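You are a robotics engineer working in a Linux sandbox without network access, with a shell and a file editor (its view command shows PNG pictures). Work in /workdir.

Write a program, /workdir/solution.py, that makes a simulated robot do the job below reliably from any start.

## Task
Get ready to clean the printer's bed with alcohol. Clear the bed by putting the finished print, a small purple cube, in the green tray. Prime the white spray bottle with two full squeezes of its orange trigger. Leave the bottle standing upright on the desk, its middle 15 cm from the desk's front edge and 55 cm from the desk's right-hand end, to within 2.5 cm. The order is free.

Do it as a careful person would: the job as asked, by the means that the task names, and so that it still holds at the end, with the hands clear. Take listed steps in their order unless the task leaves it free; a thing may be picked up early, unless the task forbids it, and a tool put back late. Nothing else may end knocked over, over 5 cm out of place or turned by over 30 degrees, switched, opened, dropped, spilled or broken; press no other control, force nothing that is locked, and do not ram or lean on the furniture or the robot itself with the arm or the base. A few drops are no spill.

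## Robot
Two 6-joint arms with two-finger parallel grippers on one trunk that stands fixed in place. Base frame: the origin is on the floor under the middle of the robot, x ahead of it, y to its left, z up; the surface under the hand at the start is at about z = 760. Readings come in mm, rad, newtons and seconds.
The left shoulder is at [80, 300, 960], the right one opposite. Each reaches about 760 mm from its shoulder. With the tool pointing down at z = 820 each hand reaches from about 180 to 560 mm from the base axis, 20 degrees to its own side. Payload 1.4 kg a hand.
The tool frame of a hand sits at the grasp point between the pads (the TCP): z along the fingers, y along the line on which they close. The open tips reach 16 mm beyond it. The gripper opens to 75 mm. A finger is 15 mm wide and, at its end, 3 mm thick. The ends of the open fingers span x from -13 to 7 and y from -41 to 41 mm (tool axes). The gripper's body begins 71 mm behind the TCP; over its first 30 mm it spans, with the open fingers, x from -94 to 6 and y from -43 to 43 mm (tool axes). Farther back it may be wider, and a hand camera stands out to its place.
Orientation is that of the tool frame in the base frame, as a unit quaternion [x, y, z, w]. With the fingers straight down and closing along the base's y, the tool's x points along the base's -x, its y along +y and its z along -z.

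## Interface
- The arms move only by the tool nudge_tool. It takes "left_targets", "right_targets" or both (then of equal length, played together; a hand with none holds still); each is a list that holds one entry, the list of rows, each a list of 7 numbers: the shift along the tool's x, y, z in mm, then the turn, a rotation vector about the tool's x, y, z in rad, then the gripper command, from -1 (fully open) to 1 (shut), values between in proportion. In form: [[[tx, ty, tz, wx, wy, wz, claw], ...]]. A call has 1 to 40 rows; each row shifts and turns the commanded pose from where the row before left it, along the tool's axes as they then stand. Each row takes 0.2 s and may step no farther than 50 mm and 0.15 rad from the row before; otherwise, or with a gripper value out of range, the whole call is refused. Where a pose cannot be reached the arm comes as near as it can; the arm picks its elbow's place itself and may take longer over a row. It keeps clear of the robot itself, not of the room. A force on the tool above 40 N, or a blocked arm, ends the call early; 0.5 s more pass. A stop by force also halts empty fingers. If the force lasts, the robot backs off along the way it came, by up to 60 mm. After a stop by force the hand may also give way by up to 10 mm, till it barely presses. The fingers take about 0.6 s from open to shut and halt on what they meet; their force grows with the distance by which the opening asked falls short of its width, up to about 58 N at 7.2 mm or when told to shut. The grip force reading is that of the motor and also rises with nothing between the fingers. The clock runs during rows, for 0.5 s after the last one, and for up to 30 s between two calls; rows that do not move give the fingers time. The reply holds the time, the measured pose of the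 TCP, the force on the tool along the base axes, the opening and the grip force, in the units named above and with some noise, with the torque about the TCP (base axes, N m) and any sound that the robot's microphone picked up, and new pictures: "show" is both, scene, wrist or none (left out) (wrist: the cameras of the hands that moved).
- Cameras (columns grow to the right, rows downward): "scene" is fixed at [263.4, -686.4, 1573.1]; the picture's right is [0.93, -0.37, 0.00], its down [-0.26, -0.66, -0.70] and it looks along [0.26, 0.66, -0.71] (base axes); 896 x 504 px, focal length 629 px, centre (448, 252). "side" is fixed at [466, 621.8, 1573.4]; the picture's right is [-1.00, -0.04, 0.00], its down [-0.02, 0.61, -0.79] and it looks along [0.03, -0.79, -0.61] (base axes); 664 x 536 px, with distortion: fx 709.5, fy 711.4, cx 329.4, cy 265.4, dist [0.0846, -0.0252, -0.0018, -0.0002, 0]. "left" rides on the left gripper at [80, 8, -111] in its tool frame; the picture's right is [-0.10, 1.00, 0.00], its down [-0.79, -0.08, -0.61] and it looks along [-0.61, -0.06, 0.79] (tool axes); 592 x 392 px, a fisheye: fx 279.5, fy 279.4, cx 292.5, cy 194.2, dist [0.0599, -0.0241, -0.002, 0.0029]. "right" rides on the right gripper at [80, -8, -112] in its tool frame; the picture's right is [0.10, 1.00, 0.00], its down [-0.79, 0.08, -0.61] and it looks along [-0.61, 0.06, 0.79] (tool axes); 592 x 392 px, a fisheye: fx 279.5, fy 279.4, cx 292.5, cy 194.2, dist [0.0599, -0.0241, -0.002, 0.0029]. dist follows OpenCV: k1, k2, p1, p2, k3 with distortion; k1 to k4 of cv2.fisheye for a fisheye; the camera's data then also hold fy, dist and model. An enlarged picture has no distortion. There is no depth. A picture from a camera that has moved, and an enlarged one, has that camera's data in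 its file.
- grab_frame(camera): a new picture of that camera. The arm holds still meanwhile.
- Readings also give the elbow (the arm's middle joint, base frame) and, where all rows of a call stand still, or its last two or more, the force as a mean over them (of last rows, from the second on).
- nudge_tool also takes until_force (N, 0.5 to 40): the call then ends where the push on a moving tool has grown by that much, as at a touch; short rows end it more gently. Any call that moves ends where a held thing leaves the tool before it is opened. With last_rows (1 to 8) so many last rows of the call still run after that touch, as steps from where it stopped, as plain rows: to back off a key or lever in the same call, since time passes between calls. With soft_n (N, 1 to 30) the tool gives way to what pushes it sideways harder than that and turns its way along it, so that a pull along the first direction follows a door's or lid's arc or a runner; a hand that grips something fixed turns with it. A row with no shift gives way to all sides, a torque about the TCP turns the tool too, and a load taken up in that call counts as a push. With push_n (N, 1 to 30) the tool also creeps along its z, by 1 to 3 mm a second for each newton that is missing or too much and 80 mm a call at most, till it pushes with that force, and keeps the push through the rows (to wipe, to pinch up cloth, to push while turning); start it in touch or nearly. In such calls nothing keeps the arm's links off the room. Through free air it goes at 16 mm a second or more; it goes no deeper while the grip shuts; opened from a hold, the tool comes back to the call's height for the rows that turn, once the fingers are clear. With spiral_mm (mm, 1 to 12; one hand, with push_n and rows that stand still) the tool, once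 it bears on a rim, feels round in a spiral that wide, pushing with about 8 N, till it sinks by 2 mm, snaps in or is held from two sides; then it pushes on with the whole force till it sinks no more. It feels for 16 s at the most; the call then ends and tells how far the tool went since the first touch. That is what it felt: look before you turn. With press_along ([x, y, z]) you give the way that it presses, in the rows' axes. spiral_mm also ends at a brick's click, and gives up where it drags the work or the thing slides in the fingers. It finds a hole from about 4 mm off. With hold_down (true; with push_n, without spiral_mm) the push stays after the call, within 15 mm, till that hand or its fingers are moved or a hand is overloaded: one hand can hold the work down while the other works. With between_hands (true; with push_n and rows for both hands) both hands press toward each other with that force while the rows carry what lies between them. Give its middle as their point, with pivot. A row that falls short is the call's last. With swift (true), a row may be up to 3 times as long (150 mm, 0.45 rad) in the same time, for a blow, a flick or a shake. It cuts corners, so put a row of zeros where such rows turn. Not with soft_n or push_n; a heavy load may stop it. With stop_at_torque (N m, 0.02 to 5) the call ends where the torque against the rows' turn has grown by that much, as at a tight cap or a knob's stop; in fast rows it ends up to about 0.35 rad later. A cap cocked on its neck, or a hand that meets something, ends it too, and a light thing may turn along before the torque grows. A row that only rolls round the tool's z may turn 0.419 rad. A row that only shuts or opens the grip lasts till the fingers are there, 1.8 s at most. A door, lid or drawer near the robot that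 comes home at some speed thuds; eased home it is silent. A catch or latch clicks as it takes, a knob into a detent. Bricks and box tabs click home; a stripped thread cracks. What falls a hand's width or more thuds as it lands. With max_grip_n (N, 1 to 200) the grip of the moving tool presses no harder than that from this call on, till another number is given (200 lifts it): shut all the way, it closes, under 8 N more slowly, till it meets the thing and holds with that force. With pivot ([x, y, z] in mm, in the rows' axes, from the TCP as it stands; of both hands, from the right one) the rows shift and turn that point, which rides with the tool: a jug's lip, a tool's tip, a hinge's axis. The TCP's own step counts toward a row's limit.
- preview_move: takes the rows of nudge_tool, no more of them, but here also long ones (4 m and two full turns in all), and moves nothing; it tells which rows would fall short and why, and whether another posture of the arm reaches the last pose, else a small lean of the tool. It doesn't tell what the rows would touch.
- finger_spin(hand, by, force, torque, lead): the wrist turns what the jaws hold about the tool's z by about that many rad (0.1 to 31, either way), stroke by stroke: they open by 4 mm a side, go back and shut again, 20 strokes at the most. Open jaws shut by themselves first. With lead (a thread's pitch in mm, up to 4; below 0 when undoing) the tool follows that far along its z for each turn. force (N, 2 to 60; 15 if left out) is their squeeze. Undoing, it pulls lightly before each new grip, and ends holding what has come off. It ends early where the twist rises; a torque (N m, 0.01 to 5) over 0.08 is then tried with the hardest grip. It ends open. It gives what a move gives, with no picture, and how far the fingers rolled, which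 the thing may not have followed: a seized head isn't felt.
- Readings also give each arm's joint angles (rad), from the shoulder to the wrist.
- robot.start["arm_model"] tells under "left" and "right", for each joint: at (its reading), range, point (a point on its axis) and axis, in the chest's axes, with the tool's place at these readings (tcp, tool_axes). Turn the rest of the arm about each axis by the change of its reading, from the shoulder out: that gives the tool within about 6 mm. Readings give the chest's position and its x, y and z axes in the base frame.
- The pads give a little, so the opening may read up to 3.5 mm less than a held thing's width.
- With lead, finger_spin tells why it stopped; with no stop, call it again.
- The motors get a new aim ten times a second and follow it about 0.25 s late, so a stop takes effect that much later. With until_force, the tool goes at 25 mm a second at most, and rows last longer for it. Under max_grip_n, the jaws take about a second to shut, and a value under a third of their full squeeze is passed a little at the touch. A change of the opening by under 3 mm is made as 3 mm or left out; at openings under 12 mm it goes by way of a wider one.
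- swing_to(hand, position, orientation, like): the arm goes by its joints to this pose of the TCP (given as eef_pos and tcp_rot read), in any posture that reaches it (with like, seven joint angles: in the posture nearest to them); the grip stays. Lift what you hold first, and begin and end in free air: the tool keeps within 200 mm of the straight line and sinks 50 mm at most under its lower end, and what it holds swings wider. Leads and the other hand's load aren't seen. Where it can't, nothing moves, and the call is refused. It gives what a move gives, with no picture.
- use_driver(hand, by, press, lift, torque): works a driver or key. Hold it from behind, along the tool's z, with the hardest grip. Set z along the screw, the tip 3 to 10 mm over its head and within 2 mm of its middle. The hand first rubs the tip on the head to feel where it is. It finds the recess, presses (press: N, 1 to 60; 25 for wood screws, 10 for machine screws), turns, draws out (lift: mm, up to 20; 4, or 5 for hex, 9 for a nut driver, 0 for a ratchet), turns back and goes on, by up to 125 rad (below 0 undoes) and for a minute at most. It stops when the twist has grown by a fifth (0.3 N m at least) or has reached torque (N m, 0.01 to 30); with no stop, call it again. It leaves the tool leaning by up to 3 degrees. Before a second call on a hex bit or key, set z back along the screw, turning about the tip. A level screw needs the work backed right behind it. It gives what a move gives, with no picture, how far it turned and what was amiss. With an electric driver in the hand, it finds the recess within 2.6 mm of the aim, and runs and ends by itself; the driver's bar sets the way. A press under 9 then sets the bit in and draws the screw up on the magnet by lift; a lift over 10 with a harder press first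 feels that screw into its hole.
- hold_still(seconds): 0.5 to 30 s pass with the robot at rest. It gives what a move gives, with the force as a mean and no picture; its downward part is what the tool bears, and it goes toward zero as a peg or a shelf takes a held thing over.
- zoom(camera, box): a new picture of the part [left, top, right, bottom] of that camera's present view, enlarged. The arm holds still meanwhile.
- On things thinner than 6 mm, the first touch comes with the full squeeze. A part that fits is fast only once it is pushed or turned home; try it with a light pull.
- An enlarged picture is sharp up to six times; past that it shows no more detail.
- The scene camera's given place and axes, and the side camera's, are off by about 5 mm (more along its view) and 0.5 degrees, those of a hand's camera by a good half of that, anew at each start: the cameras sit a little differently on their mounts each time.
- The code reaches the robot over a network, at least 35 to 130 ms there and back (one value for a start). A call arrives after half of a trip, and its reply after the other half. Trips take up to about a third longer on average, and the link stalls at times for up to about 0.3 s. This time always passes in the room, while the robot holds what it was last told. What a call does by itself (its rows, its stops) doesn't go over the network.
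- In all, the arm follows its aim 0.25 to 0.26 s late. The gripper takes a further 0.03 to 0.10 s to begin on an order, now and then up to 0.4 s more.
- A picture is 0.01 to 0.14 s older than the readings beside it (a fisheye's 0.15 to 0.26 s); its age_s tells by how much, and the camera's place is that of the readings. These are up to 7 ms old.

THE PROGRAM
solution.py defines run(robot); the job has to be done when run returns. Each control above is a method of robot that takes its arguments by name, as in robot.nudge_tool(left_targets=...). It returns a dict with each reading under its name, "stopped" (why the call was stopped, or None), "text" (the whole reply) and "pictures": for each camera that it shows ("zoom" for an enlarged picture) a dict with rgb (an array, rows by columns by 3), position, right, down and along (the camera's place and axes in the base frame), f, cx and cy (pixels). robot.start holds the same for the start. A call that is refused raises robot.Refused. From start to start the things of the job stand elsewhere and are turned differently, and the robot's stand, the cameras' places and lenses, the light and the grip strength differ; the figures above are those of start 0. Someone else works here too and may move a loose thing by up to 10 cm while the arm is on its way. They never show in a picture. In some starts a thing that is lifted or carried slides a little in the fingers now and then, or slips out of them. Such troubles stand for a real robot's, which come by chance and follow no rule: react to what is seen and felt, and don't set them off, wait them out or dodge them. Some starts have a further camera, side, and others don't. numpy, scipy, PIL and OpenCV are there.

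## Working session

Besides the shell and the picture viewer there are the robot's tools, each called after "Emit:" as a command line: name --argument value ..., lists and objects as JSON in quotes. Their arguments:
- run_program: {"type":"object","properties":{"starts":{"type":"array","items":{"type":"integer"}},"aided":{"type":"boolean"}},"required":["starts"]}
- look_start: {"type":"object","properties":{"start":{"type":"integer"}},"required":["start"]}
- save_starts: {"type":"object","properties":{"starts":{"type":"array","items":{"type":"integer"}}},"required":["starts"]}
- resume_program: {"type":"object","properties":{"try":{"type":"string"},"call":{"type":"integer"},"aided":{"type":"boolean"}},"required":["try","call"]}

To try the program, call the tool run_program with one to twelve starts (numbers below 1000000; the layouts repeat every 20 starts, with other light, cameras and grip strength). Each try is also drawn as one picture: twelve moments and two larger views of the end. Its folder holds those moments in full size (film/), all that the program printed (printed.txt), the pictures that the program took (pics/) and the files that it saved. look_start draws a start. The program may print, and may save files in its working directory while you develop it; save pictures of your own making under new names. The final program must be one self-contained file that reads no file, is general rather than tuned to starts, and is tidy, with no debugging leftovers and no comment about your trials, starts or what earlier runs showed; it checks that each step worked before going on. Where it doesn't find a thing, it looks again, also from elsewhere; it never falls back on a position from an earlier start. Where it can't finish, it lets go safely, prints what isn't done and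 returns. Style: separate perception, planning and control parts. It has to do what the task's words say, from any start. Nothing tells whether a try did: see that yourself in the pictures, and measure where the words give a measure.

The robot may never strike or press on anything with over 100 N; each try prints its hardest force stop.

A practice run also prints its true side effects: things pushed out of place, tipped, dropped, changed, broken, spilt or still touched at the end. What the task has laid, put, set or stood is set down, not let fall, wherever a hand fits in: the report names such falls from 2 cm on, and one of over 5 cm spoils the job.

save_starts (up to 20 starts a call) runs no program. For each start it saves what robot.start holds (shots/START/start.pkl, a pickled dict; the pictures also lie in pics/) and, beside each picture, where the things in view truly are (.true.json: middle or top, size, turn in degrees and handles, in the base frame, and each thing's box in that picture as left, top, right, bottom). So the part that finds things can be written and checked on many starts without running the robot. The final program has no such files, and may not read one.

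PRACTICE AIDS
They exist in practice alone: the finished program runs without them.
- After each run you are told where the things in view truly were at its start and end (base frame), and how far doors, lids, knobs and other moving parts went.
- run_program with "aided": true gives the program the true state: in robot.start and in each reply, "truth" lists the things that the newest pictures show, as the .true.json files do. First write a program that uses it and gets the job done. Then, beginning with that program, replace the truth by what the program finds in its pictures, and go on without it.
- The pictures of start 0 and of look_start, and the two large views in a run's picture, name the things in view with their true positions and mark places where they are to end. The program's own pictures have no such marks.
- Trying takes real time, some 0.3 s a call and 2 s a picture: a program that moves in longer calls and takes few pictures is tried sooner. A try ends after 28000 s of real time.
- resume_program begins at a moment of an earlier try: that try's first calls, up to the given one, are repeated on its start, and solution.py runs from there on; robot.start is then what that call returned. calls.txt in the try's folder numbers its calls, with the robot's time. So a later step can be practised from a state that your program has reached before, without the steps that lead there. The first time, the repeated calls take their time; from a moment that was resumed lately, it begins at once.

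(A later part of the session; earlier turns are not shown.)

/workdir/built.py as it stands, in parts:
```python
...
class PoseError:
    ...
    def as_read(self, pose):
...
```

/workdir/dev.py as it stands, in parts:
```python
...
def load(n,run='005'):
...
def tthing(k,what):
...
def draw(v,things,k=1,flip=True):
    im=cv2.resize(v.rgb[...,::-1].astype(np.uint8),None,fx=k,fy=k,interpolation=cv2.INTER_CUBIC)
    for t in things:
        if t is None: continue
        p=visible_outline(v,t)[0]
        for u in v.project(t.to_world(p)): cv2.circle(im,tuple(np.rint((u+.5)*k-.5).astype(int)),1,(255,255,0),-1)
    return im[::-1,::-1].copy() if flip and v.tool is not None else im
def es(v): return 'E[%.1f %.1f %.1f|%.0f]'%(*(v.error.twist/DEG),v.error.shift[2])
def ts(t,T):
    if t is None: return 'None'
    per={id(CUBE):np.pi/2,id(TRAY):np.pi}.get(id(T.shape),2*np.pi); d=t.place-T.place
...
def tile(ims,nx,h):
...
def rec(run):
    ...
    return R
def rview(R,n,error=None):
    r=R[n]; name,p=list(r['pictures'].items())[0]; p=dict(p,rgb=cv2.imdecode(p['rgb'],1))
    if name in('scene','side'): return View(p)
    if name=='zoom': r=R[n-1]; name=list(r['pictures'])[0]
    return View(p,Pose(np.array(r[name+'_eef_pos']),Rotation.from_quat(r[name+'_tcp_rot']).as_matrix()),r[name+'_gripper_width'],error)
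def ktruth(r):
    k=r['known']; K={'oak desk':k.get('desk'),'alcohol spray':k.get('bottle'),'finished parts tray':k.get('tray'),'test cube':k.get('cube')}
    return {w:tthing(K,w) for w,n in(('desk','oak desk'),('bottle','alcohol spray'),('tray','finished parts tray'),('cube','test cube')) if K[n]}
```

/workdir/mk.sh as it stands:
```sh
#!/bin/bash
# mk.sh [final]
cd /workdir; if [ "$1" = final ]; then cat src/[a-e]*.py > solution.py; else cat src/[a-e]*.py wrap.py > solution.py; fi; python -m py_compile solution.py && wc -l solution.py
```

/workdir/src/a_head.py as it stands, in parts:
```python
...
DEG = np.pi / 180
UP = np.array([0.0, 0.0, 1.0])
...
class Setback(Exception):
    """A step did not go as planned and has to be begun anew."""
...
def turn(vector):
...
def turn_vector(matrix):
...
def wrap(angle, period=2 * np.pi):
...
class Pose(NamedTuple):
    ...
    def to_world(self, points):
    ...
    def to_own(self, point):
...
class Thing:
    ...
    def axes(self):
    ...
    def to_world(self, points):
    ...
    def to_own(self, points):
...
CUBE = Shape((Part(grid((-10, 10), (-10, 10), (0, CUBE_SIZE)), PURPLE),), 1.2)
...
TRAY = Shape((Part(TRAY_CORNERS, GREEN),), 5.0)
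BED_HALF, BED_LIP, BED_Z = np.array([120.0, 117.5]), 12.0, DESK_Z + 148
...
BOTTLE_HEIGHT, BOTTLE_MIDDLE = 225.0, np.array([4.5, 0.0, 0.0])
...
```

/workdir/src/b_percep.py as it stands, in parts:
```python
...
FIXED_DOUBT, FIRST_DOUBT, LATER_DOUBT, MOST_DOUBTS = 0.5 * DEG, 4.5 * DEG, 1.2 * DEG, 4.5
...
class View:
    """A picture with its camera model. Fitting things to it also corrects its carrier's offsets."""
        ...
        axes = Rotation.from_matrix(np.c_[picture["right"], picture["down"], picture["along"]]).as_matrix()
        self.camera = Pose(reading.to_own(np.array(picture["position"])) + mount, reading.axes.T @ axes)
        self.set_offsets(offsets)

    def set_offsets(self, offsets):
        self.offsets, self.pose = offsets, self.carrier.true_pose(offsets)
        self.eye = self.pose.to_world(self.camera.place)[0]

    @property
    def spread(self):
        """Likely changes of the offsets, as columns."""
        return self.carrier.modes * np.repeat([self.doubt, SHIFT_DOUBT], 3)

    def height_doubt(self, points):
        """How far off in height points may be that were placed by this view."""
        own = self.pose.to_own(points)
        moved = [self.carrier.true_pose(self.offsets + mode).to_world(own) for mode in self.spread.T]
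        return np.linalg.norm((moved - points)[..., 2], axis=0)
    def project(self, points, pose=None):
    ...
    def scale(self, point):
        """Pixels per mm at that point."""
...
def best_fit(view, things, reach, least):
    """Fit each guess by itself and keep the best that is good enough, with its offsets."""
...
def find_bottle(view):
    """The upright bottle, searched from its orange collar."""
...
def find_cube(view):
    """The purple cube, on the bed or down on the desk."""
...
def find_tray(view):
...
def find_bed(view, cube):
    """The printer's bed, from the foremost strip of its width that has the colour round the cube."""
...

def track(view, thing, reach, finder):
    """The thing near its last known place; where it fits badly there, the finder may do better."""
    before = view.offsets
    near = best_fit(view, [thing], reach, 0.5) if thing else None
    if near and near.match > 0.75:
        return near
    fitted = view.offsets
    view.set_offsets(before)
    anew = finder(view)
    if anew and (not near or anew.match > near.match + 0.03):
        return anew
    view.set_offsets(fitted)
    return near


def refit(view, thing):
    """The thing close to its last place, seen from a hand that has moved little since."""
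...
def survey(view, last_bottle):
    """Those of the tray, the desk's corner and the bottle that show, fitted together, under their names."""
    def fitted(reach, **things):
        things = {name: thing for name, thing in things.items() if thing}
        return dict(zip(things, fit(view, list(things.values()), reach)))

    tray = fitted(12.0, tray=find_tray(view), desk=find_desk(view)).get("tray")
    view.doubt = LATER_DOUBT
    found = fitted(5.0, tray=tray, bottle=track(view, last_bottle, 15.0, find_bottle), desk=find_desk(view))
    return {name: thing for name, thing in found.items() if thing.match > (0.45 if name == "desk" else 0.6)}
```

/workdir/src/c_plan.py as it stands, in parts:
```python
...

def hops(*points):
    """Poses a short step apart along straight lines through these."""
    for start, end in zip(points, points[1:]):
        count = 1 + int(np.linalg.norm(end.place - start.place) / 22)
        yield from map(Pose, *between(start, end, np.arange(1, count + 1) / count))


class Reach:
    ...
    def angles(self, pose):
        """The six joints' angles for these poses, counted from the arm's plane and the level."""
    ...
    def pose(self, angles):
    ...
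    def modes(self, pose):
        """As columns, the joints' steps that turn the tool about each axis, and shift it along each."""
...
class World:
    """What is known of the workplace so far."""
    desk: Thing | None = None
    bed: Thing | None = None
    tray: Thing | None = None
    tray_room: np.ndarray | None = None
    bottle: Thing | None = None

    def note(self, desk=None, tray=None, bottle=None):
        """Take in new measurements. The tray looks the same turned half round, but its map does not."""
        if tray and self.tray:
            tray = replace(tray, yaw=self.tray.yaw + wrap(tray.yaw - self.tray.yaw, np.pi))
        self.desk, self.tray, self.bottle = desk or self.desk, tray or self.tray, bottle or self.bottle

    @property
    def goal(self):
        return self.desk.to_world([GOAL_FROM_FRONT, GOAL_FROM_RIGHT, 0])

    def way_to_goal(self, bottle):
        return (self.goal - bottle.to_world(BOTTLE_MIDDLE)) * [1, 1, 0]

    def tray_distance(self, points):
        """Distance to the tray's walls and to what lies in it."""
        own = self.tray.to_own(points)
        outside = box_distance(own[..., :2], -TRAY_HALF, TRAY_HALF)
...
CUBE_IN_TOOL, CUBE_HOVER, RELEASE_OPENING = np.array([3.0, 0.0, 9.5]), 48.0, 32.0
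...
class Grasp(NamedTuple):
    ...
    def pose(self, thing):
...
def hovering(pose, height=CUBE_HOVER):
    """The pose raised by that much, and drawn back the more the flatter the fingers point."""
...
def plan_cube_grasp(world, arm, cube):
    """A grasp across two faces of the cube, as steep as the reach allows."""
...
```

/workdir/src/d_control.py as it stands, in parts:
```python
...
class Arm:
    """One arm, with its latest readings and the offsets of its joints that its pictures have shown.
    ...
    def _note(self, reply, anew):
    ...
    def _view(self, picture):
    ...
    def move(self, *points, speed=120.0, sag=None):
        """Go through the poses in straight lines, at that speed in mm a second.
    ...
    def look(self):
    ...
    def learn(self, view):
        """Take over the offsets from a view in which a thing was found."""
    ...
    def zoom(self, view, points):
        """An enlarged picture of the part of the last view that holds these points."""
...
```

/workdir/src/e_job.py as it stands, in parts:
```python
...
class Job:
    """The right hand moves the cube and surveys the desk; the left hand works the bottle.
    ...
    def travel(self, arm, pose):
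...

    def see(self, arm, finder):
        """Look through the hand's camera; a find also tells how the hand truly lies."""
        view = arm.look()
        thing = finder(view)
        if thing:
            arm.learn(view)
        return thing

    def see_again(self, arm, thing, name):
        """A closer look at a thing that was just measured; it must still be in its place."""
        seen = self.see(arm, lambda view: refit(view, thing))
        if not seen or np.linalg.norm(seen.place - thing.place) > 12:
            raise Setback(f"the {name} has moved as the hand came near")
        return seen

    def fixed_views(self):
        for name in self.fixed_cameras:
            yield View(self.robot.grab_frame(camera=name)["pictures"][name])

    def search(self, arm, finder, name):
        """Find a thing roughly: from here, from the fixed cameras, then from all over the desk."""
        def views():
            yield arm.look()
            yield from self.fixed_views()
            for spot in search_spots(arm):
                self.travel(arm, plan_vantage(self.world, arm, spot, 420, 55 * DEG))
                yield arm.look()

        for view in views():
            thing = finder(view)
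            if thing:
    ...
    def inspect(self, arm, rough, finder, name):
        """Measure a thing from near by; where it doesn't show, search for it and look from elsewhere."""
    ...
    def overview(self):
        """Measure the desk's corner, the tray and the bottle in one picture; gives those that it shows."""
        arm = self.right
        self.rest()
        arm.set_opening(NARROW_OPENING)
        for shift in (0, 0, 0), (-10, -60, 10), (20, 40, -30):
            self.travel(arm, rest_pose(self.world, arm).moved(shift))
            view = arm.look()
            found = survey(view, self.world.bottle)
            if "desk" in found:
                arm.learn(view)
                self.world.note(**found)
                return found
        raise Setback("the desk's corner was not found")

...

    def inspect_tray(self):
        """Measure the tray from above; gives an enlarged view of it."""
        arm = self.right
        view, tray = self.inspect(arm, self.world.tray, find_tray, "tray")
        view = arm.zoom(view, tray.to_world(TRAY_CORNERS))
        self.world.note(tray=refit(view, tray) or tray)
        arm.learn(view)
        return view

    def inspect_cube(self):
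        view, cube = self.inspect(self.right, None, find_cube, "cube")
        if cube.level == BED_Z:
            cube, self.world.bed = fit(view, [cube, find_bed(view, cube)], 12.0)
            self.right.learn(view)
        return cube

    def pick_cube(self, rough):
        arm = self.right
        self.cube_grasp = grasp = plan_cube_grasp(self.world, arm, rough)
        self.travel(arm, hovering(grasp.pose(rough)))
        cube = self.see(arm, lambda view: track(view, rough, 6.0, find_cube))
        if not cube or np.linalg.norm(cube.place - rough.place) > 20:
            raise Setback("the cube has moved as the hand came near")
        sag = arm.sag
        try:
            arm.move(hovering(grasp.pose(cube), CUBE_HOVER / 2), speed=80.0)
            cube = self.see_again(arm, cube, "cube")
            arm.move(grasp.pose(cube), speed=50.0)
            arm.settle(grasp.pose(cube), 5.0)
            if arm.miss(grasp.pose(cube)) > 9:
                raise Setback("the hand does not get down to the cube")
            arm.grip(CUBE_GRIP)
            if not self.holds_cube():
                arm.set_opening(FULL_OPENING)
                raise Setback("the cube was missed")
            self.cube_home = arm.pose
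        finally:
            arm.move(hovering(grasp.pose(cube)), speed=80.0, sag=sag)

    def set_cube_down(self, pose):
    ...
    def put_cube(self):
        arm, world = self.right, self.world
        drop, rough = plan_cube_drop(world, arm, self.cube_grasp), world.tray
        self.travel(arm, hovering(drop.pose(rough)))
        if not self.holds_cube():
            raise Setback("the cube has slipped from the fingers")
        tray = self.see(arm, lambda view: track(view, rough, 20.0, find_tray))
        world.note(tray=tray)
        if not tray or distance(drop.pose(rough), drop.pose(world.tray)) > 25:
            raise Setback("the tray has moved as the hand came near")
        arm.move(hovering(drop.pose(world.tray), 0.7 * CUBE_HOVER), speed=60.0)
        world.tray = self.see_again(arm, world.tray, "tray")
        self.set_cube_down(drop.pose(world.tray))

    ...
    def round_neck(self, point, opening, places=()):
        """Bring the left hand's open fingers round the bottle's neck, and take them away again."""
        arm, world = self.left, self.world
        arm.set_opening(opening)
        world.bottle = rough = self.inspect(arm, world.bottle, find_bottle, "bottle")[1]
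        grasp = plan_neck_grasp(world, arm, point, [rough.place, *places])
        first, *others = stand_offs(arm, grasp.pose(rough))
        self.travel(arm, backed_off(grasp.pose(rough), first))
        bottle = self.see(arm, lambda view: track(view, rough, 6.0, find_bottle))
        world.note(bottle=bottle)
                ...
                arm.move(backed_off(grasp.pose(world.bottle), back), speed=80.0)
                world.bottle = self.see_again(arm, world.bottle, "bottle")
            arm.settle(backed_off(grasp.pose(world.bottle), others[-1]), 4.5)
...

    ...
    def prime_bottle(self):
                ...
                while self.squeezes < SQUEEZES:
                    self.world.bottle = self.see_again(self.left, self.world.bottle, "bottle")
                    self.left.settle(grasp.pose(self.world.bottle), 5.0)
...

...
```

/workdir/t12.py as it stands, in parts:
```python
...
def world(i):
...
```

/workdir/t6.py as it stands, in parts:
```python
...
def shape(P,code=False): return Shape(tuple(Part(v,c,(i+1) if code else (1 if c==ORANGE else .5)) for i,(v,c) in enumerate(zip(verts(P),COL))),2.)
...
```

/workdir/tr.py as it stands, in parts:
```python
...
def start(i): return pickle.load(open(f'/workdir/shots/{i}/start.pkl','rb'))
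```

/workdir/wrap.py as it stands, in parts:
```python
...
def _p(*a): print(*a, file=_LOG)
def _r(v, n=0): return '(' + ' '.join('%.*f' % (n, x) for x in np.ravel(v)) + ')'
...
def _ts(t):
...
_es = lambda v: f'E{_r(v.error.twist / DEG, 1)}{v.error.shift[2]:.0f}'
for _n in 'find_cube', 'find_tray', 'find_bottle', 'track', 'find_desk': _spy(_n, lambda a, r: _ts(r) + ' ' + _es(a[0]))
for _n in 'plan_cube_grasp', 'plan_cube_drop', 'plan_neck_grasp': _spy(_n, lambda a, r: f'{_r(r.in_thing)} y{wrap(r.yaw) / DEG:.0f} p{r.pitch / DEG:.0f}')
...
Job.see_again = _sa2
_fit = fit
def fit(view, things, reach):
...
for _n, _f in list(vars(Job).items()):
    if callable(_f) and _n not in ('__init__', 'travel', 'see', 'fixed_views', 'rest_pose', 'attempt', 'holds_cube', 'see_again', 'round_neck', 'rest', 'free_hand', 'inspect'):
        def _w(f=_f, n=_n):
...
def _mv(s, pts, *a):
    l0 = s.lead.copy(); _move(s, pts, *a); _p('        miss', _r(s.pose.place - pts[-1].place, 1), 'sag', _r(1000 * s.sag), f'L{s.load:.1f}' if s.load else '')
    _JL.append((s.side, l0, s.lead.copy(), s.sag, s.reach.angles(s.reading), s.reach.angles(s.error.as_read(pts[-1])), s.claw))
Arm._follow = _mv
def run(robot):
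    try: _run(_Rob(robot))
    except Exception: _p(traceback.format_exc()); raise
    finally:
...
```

```bash
cd /workdir && python - <<'EOF'
s=open('wrap.py').read()
s=s.replace('''_es = lambda v: f'E{_r(v.error.twist / DEG, 1)}{v.error.shift[2]:.0f}\'''','''def _es(v):
    rd = v.reading if isinstance(v, Arm) else v.carrier.reading
    return f'E{_r(turn_vector(v.pose.axes @ rd.axes.T) / DEG, 1)}{_r(v.pose.place - rd.place)}\'''')
s=s.replace("s.reach.angles(s.error.as_read(pts[-1]))","s.reach.angles(pts[-1]) - s.offsets")
open('wrap.py','w').write(s)
s=open('dev.py').read()
i=s.index('def es(v)'); j=s.index('def ts(')
s=s[:i]+'''def es(v):
    rd=v.carrier.reading; return 'E[%.1f %.1f %.1f|%.0f %.0f %.0f]'%(*(turn_vector(v.pose.axes@rd.axes.T)/DEG),*(v.pose.place-rd.place))
'''+s[j:]
s=s.replace("v.tool is not None","v.carrier.opening is not None")
i=s.index('def rview('); j=s.index('def ktruth(')
s=s[:i]+'''def mkarms(run):
    import tr,os
    n=int(run.split('start')[1]); f=glob.glob(f'/workdir/runs/{run}*/start.pkl')
    class Rb: start=pickle.load(open(f[0],'rb')) if f else tr.start(n)
    return {h:Arm(Rb,h) for h in('left','right')}
def rview(R,n,arms=None):
    r=R[n]; name,p=list(r['pictures'].items())[0]; p=dict(p,rgb=cv2.imdecode(p['rgb'],1))
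    if name in('scene','side'): return View(p)
    if name=='zoom': r=R[n-1]; name=list(r['pictures'])[0]
    arms[name]._note(r,True); return arms[name]._view(p)
'''+s[j:]
open('dev.py','w').write(s)
s=open('wrap.py').read()
s=s.replace("def run(robot):\n    try:","def run(robot):\n    pickle.dump(dict(robot.start), open('start.pkl', 'wb'))\n    try:")
open('wrap.py','w').write(s)
EOF
./mk.sh
cat > t30.py <<'EOF'
# replay perception on recorded pictures, sequentially; optional synthetic initial offset
from dev import *
import sys,re
from multiprocessing import Pool
def do(a):
    run,wrong=a; R=rec(run); arms=mkarms(run); out=[]
    txt=open(f'runs/{run}/dbg.txt').read()
    for h in arms: arms[h].offsets=arms[h].modes[:,:3]@(np.array(wrong)*DEG)
    cnt=0
    for n,r in R.items():
        h=list(r.get('pictures') or [None])[0]
        if h not in arms: continue
        kinds=re.findall(rf'\[{n}\] (\w+) (\w+)',txt)
        if not kinds: continue
        cnt+=1
        if cnt>MAX: break
        v=rview(R,n,arms); T=ktruth(r); T['bed']=tthing({'oak desk':r['known']['desk']},'bed'); k=[x[0] for x in kinds]; w=[x[1] for x in kinds]
        if 'find_desk' in k: f=survey(v,None); ok='desk' in f
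        elif h=='left': f={'bottle':find_bottle(v)}; ok=f['bottle']
        elif 'find_tray' in k or 'tray' in w: f={'tray':find_tray(v)}; ok=f['tray']
        else:
            f={'cube':find_cube(v)}; ok=f['cube']
            if ok and 'fit' in k and ok.level>800: f=dict(zip(('cube','bed'),fit(v,[ok,find_bed(v,ok)],12.)))
        if ok: arms[h].learn(v)
        o=lambda d,b:d.to_own(b.to_world(BOTTLE_MIDDLE))[:2]
        g=(o(f['desk'],f['bottle'])-o(T['desk'],T['bottle'])).round(1) if f.get('bottle') and 'desk' in f else ''
        out.append(f"{run[4:]} {n} {h[0]} {es(v)} "+' '.join(k+ts(t,T[k]) for k,t in f.items())+f' {g}')
    return out
MAX=int(sys.argv[1]); wrong=eval(sys.argv[2])
for out in Pool(2).map(do,[(r,wrong) for r in sys.argv[3:]]): print('\n'.join(out))
EOF
OMP_NUM_THREADS=1 python t30.py 24 0,0,0 013_start8 013_start7
```

```text
1591 solution.py
start8 4 r E[-1.7 10.6 3.1|0 1 -10] tray(-1,22,-0 y0 m0.99) bottle(-0,23,0 y8 m0.96) desk(-6,25,0 y-0 m0.53) [ 3.6 -0.8]
start8 7 r E[-1.0 10.6 3.1|-7 -4 -9] tray(-11,25,-0 y1 m0.98) 
start8 8 r E[-1.2 11.0 3.1|-8 -4 -8] tray(-13,24,-0 y1 m0.99) 
start8 12 r E[-0.6 11.3 3.1|-7 -3 -10] tray(-11,19,0 y0 m0.99) 
start8 13 r E[-0.8 11.3 3.1|-7 -3 -10] tray(-11,18,-0 y0 m0.98) 
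start8 16 r E[-2.7 10.1 3.5|-2 -1 -16] tray(-3,17,0 y1 m0.99) 
start8 18 r E[-2.2 8.4 3.3|-2 -1 -13] cube(42,36,-0 y-21 m0.77) 
start8 20 r E[-4.1 6.8 2.8|-2 -5 -55] cube(-2,7,-0 y-12 m1.00) 
start8 21 r E[-3.6 6.2 2.7|-3 -4 -47] cube(-4,10,-0 y0 m1.00) 
start8 23 r E[-2.6 7.6 3.0|-4 -3 -41] cube(-0,11,0 y1 m1.00) 
start8 24 r E[-2.5 7.7 3.0|-5 -3 -41] cube(-1,12,0 y0 m1.00) 
start8 28 r E[-2.5 8.1 3.0|-1 -1 -43] cube(0,11,0 y-0 m1.00) 
start8 31 r E[-0.6 10.2 2.2|-10 -2 -11] tray(-12,25,-0 y-0 m0.99) 
start8 33 r E[-0.4 9.5 2.2|-10 -3 -9] cube(3,22,-0 y-19 m0.98) 
start8 35 r E[-2.8 8.5 3.6|-6 -6 -44] cube(-7,8,-0 y-1 m1.00) 
start8 36 r E[-2.1 8.5 3.5|-6 -4 -45] cube(-8,8,0 y-10 m0.89) 
start8 40 r E[-0.2 10.3 2.2|-10 0 -18] cube(-2,16,0 y0 m0.97) 
start8 42 r E[0.9 10.1 2.6|-12 -0 -32] cubeNone 
start8 44 r E[-2.6 9.7 2.7|-7 -2 -31] cube(-9,20,-0 y-5 m0.99) 
start8 46 r E[-2.8 8.6 3.3|-6 -5 -43] cube(-8,9,-0 y-2 m1.00) 
start8 47 r E[-3.2 8.4 3.4|-6 -6 -42] cube(-6,8,-0 y-1 m1.00) 
start8 51 r E[-3.2 9.1 3.5|-1 -4 -41] cube(-3,9,0 y1 m1.00) 
start8 54 r E[-1.4 10.9 2.7|-11 -5 -9] tray(-15,22,-0 y0 m0.99) 
start8 55 r E[-1.3 11.3 2.7|-11 -5 -8] tray(-17,23,-0 y0 m0.98) 
start7 4 r E[1.3 -3.1 -3.1|1 1 1] tray(2,2,-0 y-0 m0.96) bottle(4,3,0 y1 m0.86) desk(2,10,0 y-0 m0.87) [ 2.  -6.4]
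start7 7 r E[-0.2 -2.5 -3.1|1 1 2] tray(-0,-3,0 y0 m0.99) 
start7 9 r E[-0.3 -2.9 -3.0|1 1 4] cube(9,-1,-0 y1 m1.00) 
start7 11 r E[0.9 -1.2 -3.2|0 2 6] cube(1,-1,-0 y-0 m1.00) bed(2,-1,0 y0 m0.66) 
start7 13 r E[0.9 -0.3 -3.0|0 3 7] cube(5,1,0 y-1 m0.97) 
start7 16 r E[-0.5 -2.1 -3.2|1 2 2] tray(-2,-2,0 y0 m0.99) 
start7 18 r E[-0.6 -2.6 -3.2|1 2 4] cube(9,1,-0 y0 m1.00) 
start7 20 r E[1.9 -1.8 -2.9|2 6 6] cube(5,3,-0 y-2 m1.00) bed(11,3,0 y-0 m0.85) 
start7 22 r E[2.5 -1.3 -1.9|-1 6 11] cube(20,11,0 y13 m0.84) 
start7 24 r E[3.0 -0.8 -2.2|1 8 7] cube(11,10,0 y-8 m0.95) 
start7 34 r E[-0.3 -2.8 -3.7|3 5 0] tray(2,1,-0 y-1 m1.00) 
start7 36 r E[-0.3 -2.8 -3.7|3 5 0] cubeNone 
start7 39 r E[1.5 -1.9 -3.0|3 7 6] cube(6,4,-0 y-2 m0.97) bed(6,4,0 y-0 m0.74) 
start7 41 r E[3.2 -3.6 -2.0|-1 8 10] cube(13,5,0 y-9 m0.81) 
start7 43 r E[2.4 -3.3 -2.1|1 7 8] cube(8,3,0 y-41 m0.92) 
start7 48 r E[0.5 -3.7 -2.3|4 4 6] tray(6,1,-0 y-0 m0.90) 
start7 50 r E[0.5 -3.6 -2.3|4 4 6] tray(6,1,-0 y0 m0.93) 
start7 57 r E[-0.4 -2.4 -2.5|4 2 2] tray(2,-0,-0 y1 m1.00) 
start7 62 l E[-2.2 2.1 0.6|-1 -1 -1] bottle(-1,-15,0 y-3 m0.83) 
start7 64 l E[-3.4 0.5 -1.2|1 -4 -3] bottle(-1,-10,0 y-2 m0.84) 
start7 66 l E[-3.2 0.3 -1.0|1 -2 -3] bottle(0,-6,0 y-2 m0.84) 
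start7 68 l E[-3.3 0.1 -1.0|1 -1 -3] bottle(-2,-4,0 y-2 m0.83) 
start7 74 l E[-2.8 0.1 -1.0|1 0 -3] bottle(-2,-3,0 y-2 m0.73) 
start7 84 r E[1.3 -3.0 -3.0|4 3 -1] tray(3,7,-0 y0 m0.96) bottle(6,8,0 y1 m0.87) desk(3,16,-0 y-0 m0.88) [ 2.6 -7.5]
```

```bash
cd /workdir && cat > t31.py <<'EOF'
from dev import *
run='013_start7'; R=rec(run); A=mkarms(run); ims=[]
v=rview(R,4,A); survey(v,None); A['right'].learn(v)
for n in 9,11,13,20,22,24,41,43:
    v=rview(R,n,A); c=find_cube(v); T=ktruth(R[n]); k=8
    print(n,es(v),ts(c,T['cube']))
    v.rgb=np.clip(v.rgb*2,0,255); im=draw(v,[c],k,False); u=((v.project(c.place+10*UP)+.5)*k).astype(int); r=int(20*v.scale(c.place)*k)
    ims.append(im[max(0,u[1]-r):u[1]+r,u[0]-r:u[0]+r][::-1,::-1])
cv2.imwrite('pics/o.png',tile(ims,4,380))
EOF
python t31.py
```

```text
9 E[0.2 -3.1 -3.1|1 1 3] (9,-0,-0 y1 m1.00)
11 E[1.1 -2.2 -2.9|2 2 6] (6,-1,0 y0 m1.00)
13 E[1.1 -0.9 -2.9|2 3 6] (8,1,0 y-0 m0.97)
20 E[1.8 -1.9 -2.8|2 2 7] (8,0,0 y-1 m1.00)
22 E[2.3 -1.2 -2.0|-1 2 11] (21,8,0 y13 m0.84)
24 E[2.7 -0.6 -2.3|1 5 7] (11,7,0 y-8 m0.95)
41 E[3.1 -3.4 -1.9|-1 2 10] (14,-1,0 y-10 m0.81)
43 E[2.4 -2.8 -1.9|2 2 7] (8,-2,0 y-41 m0.92)
```

View /workdir/pics/o.png

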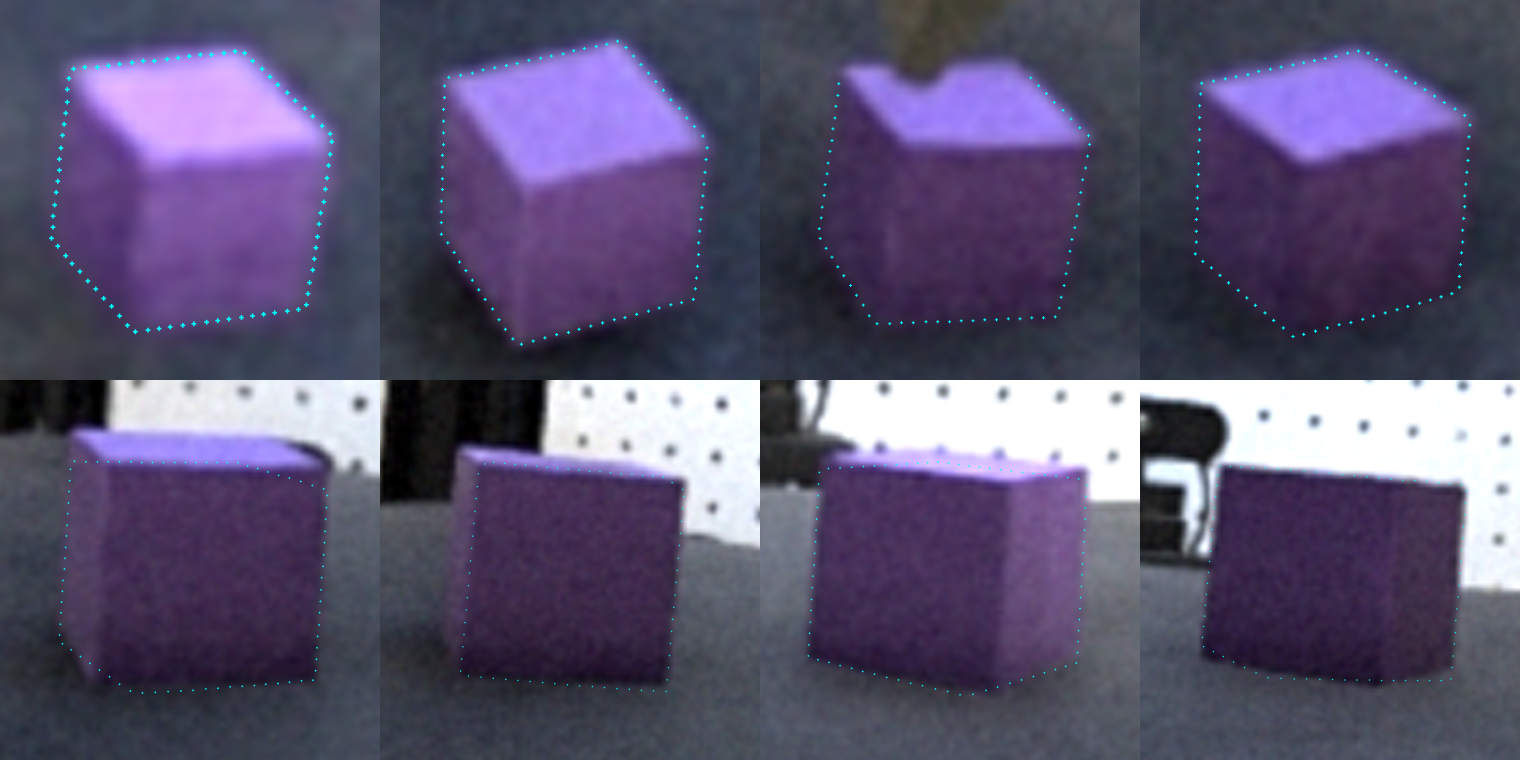

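```bash
cd /workdir && cat > t32.py <<'EOF'
# first looks with synthetic offsets
from dev import *
import sys,re
from multiprocessing import Pool
WR=[(0,-11,0),(0,11,0),(11,0,0),(-11,0,0),(0,0,11),(0,0,-11),(7,7,7),(-7,-7,7)]
def do(run):
    R=rec(run); arms=mkarms(run); out=[]
    txt=open(f'runs/{run}/dbg.txt').read()
    for h in sys.argv[1].split(','):
        n=[n for n,r in R.items() if h in (r.get('pictures') or {})][0]; T=ktruth(R[n]); line=f'{run[4:]} {h[0]}'; ref=None
        for w in [(0,0,0)]+WR:
            a=arms[h]; a.offsets=a.modes[:,:3]@(np.array(w)*DEG); v=rview(R,n,arms)
            f=survey(v,None) if h=='right' else {'bottle':find_bottle(v)}
            f={k:t for k,t in f.items() if t}
            rel={k:v.pose.to_own(t.place) for k,t in f.items()}
            if ref is None: ref=rel; tw=v.pose.axes; line+=' '+''.join(k[0] for k in f); continue
            line+=' | '+''.join(k[0]+('%.0f'%np.linalg.norm(rel[k]-ref[k]) if k in ref else '?') for k in rel)+' %.1f'%(np.linalg.norm(turn_vector(v.pose.axes@tw.T)[:3 if h=='right' else 2])/DEG)
        out.append(line)
    return out
for out in Pool(2).map(do,sys.argv[2:]): print('\n'.join(out))
EOF
time OMP_NUM_THREADS=1 python t32.py right,left 013_start{5,6,7,9,10} 012_start{1,3,4}
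```

```text
start5 r tbd | d63 13.7 | t0b0d0 0.1 | t0b0d0 0.0 | d55 12.3 | t0b0d0 0.1 | t0b0d0 0.1 | t0b0d0 0.1 | d64 13.8
start5 l b |  12.0 | b1 0.5 | b0 0.0 | b0 0.1 |  9.8 | b1 0.4 | b1 0.3 |  12.5
start6 r tbd | t0b0d0 0.0 | t0b0d0 0.0 | t0b0d0 0.0 | t0b0d0 0.0 | t0b0d0 0.0 | t0b0d0 0.1 | t0b0d0 0.1 | t0b0d0 0.0
start6 l b | b0 0.2 | b0 0.3 | b0 0.0 | b0 0.0 | b0 0.0 | b0 0.1 | b0 0.2 | b0 0.2
start7 r tbd | t0b0d0 0.0 | t0b0d0 0.0 | t0b0d0 0.1 | t0b0d0 0.0 | t0b0d1 0.3 | t0b0d0 0.1 | t0b0d1 0.3 | t0b0d0 0.1
start7 l b |  12.3 | b14 2.6 |  7.7 | b0 0.0 | b0 0.0 |  9.6 | b0 0.1 | b0 0.1
start9 r tbd | d52 12.8 | t0b0d0 0.0 | t0b0d0 0.0 | d118 7.1 | t0b0d0 0.1 | t0b0d0 0.1 | t0b0d0 0.1 | d242 14.7
start9 l b | b2 0.5 | b1 0.3 | b0 0.1 | b0 0.1 | b0 0.1 | b10 2.4 | b0 0.2 | b0 0.2
start10 r tbd | t0b0d0 0.0 | t0b0d0 0.0 | t0b0d0 0.0 | t0b0d0 0.0 | t0b0d0 0.1 | t0b0d0 0.1 | t0b0d0 0.1 | t0b0d0 0.0
start10 l b | b0 0.3 | b0 0.4 | b0 0.0 | b0 0.1 | b0 0.0 | b0 0.1 | b0 0.3 | b1 0.3
start1 r td | d75 15.5 | t0d0 0.0 | t0d0 0.0 | t0d0 0.0 | t0d0 0.1 | t0d0 0.1 | t0d0 0.1 | t60d11 5.2
start1 l b | b0 0.4 | b1 0.4 | b1 0.3 | b1 0.2 | b0 0.2 | b0 0.1 | b1 0.7 | b0 0.4
start3 r tbd | t133d31 15.3 | t0b0d0 0.0 | t0b0d0 0.0 | b7d1 0.7 | t0b0d0 0.1 | t0b0d0 0.1 | t0b0d0 0.1 | d4 8.1
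start3 l b | b4 0.3 | b1 0.5 | b0 0.0 | b0 0.1 | b1 0.2 | b10 2.4 | b1 0.4 | b0 0.2
start4 r tbd | t0b0d0 0.0 | t0b0d0 0.0 | t0b0d0 0.0 | t0b0d0 0.1 | t0b0d0 0.1 | t0b0d0 0.1 | t0b0d0 0.1 | t0b0d0 0.1
start4 l b | b3 0.3 | b1 0.5 | b0 0.1 | b1 0.3 | b3 0.8 | b0 0.1 | b1 0.3 | b3 0.2
real	3m32.871s
user	6m1.746s
sys	0m48.692s
```

```bash
cd /workdir && cat > ed.py <<'EOF'
def sub(s,a,b,n=1):
    assert s.count(a)>=1,a
    if n==1: assert s.count(a)==1,(a,s.count(a))
    return s.replace(a,b)
def cut(s,a,b,new):
    i=s.index(a); j=s.index(b,i) if b else len(s); return s[:i]+new+s[j:]
class F:
    def __init__(s,k): import glob; s.p=glob.glob(f'/workdir/src/{k}*.py')[0]; s.s=open(s.p).read()
    def sub(s,a,b,n=1): s.s=sub(s.s,a,b,n); open(s.p,'w').write(s.s); return s
    def cut(s,a,b,new): s.s=cut(s.s,a,b,new); open(s.p,'w').write(s.s); return s
EOF
python - <<'EOF'
from ed import *
b=F('b')
b.sub('def track(','''def seek(view, finder):
    """Run the finder. Where the view is much in doubt, it may need to begin from other likely offsets."""
    before, thing = view.offsets, finder(view)
    offsets = view.offsets
    for lean in (0, 1.6), (0, -1.6), (1.6, 0), (-1.6, 0):
        if view.doubt > LATER_DOUBT and not (thing and thing.match > 0.8):
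            view.set_offsets(before + view.spread[:, :2] @ lean)
            other = finder(view)
            if other and other.match > max(0.7, thing.match if thing else 0):
                thing, offsets = other, view.offsets
    view.set_offsets(offsets)
    return thing


def track(''')
b.sub('tray=find_tray(view), desk','tray=seek(view, find_tray), desk')
e=F('e')
e.cut('    def see(self','    def fixed_views','''    def see(self, arm, finder):
        """Look through the hand's camera; a find also tells how the hand truly lies."""
        view = arm.look()
        thing = finder(view)
        if thing:
            arm.learn(view)
        return view, thing

    def magnify(self, arm, view, thing):
        """Measure a thing more finely in an enlarged part of the last view."""
        view = arm.zoom(view, thing.to_world(np.vstack([part.corners for part in thing.shape.parts])))
        thing = refit(view, thing) or thing
        arm.learn(view)
        return view, thing

    def see_again(self, arm, thing, name, finder=None):
        """Another look at a thing that was just measured; it must still be in its place.

        With a finder, the hand has come a good way since, and the thing may show farther off.
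        """
        view, seen = self.see(arm, lambda view: track(view, thing, finder) if finder else refit(view, thing))
        if seen and seen.shape is CUBE:
            _, seen = self.magnify(arm, view, seen)
        if seen:
            self.world.note(**{name: seen})
        if not seen or change(thing, seen) > (30 if finder else 15):
            raise Setback(f"the {name} has moved as the hand came near")
        return getattr(self.world, name)

''')
e.sub('''            thing = finder(view)
            if thing:
                return thing''','''            thing = seek(view, finder)
            if thing:
                return thing''')
e.sub('''            view = arm.look()
            thing, rough = finder(view), None
            if thing:
                arm.learn(view)
                return view, thing
''','''            view, thing = self.see(arm, lambda view: seek(view, finder))
            if thing:
                return view, thing
            rough = None
''')
e.sub('if "desk" in found:','if "desk" in found and "tray" in found:')
e.sub('''"the desk's corner was not found"''','''"the desk's corner and the tray were not found"''')
e.cut('    def inspect_tray','        sag = arm.sag\n        try:\n            arm.move(hovering(grasp.pose(cube), CUBE_HOVER / 2)','''    def inspect_tray(self):
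        """Measure the tray from above; gives an enlarged view of it."""
        view, tray = self.magnify(self.right, *self.inspect(self.right, self.world.tray, find_tray, "tray"))
        self.world.note(tray=tray)
        return view

    def inspect_cube(self):
        view, cube = self.inspect(self.right, None, find_cube, "cube")
        if cube.level == BED_Z:
            cube, self.world.bed = fit(view, [cube, find_bed(view, cube)], 12.0)
            self.right.learn(view)
        return self.magnify(self.right, view, cube)[1]

    def pick_cube(self, rough):
        arm = self.right
        self.cube_grasp = grasp = plan_cube_grasp(self.world, arm, rough)
        self.travel(arm, hovering(grasp.pose(rough)))
        cube = self.see_again(arm, rough, "cube", find_cube)
''')
e.cut('        tray = self.see(arm, lambda view: track(view, rough, 20.0','        self.set_cube_down(drop','''        self.see_again(arm, rough, "tray", find_tray)
        arm.move(hovering(drop.pose(world.tray), 0.7 * CUBE_HOVER), speed=60.0)
        self.see_again(arm, world.tray, "tray")
''')
e.cut('        bottle = self.see(arm, lambda view: track(view, rough, 6.0, find_bottle))','        sag = arm.sag\n        try:\n            for back','''        self.see_again(arm, rough, "bottle", find_bottle)
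''')
e.sub('world.bottle = self.see_again(arm, world.bottle, "bottle")','self.see_again(arm, world.bottle, "bottle")')
e.sub('self.world.bottle = self.see_again(self.left','self.see_again(self.left')
b.sub('def track(view, thing, reach, finder):','def track(view, thing, finder):')
b.sub('near = best_fit(view, [thing], reach, 0.5) if thing else None','near = best_fit(view, [thing], 3 * thing.shape.spacing + 2, 0.5) if thing else None')
b.sub('track(view, last_bottle, 15.0, find_bottle)','track(view, last_bottle, find_bottle)')
c=F('c')
c.cut('    bottle: Thing | None = None','    @property\n    def goal','''    bottle: Thing | None = None
    cube: Thing | None = None

    def note(self, **things):
        """Take in new measurements. The tray looks the same turned half round, but its map does not."""
        for name, thing in things.items():
            if name == "tray" and self.tray:
                thing = replace(thing, yaw=self.tray.yaw + wrap(thing.yaw - self.tray.yaw, np.pi))
            setattr(self, name, thing)

''')
c.sub('def hops(','''def change(before, after):
    """How far apart two measurements of a thing are: the shift, or the sweep of its turn."""
    period, radius = {CUBE: (np.pi / 2, 14), TRAY: (np.pi, 130)}.get(before.shape, (2 * np.pi, 100))
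    return max(np.linalg.norm(after.place - before.place), radius * abs(wrap(after.yaw - before.yaw, period)))


def hops(''')
s=open('wrap.py').read()
s=s.replace("'track', 'find_desk'","'find_desk'").replace("'inspect'):","'inspect', 'magnify'):")
s=s.replace("_fit = fit","""_mg = Job.magnify
def _mg2(s, arm, *a, **k):
    r = _mg(s, arm, *a, **k); _p('   ', f'[{_N[0]}] zoom', _ts(r[1]), _es(arm)); return r
Job.magnify = _mg2
_fit = fit""")
open('wrap.py','w').write(s)
EOF
./mk.sh; sed -i "s/{'bottle':find_bottle(v)}/{'bottle':seek(v,find_bottle)}/" t32.py; time OMP_NUM_THREADS=1 python t32.py right,left 013_start{5,7,9} 012_start{1,3}
```

```text
1619 solution.py
start5 r tbd | t0b0d0 0.0 | t0b0d0 0.1 | t0b0d0 0.0 | t0b0d0 0.0 | t0b0d0 0.1 | t0b0d0 0.1 | t0b0d0 0.1 | t0b0d0 0.0
start5 l b | b0 0.2 | b2 1.3 | b1 0.7 | b0 0.1 | b2 1.3 | b0 0.4 | b2 1.1 |  12.1
start7 r tbd | t0b0d0 0.0 | t0b0d0 0.0 | t0b0d0 0.1 | t0b0d0 0.0 | t0b0d1 0.3 | t0b0d0 0.1 | t0b0d1 0.3 | t0b0d0 0.1
start7 l b | b0 0.1 | b2 0.6 | b0 0.1 | b0 0.0 | b0 0.0 | b1 0.2 | b0 0.1 | b0 0.1
start9 r tbd | t0b0d0 0.0 | t0b0d0 0.0 | t0b0d0 0.0 | t0b0d0 0.0 | t0b0d0 0.1 | t0b0d0 0.1 | t0b0d0 0.1 | t58d90 5.7
start9 l b | b3 0.9 | b1 0.3 | b0 0.1 | b0 0.1 | b0 0.1 | b0 0.2 | b0 0.2 | b0 0.1
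start1 r td | t0d0 0.0 | t0d0 0.0 | t0d0 0.0 | t0d0 0.0 | t0d0 0.1 | t0d0 0.1 | t0d0 0.1 | t0d0 0.1
start1 l b | b0 0.4 | b1 0.4 | b1 0.3 | b1 0.2 | b0 0.2 | b0 0.1 | b1 0.7 | b0 0.4
start3 r tbd | t0b0d0 0.0 | t0b0d0 0.0 | t0b0d0 0.0 | t0b0d0 0.0 | t0b0d0 0.1 | t0b0d0 0.1 | t0b0d0 0.1 | t0b0d0 0.0
start3 l b | b0 0.1 | b1 0.5 | b0 0.0 | b0 0.1 | b1 0.2 | b1 0.3 | b1 0.4 | b0 0.2
real	3m7.070s
user	4m55.996s
sys	0m34.569s
```

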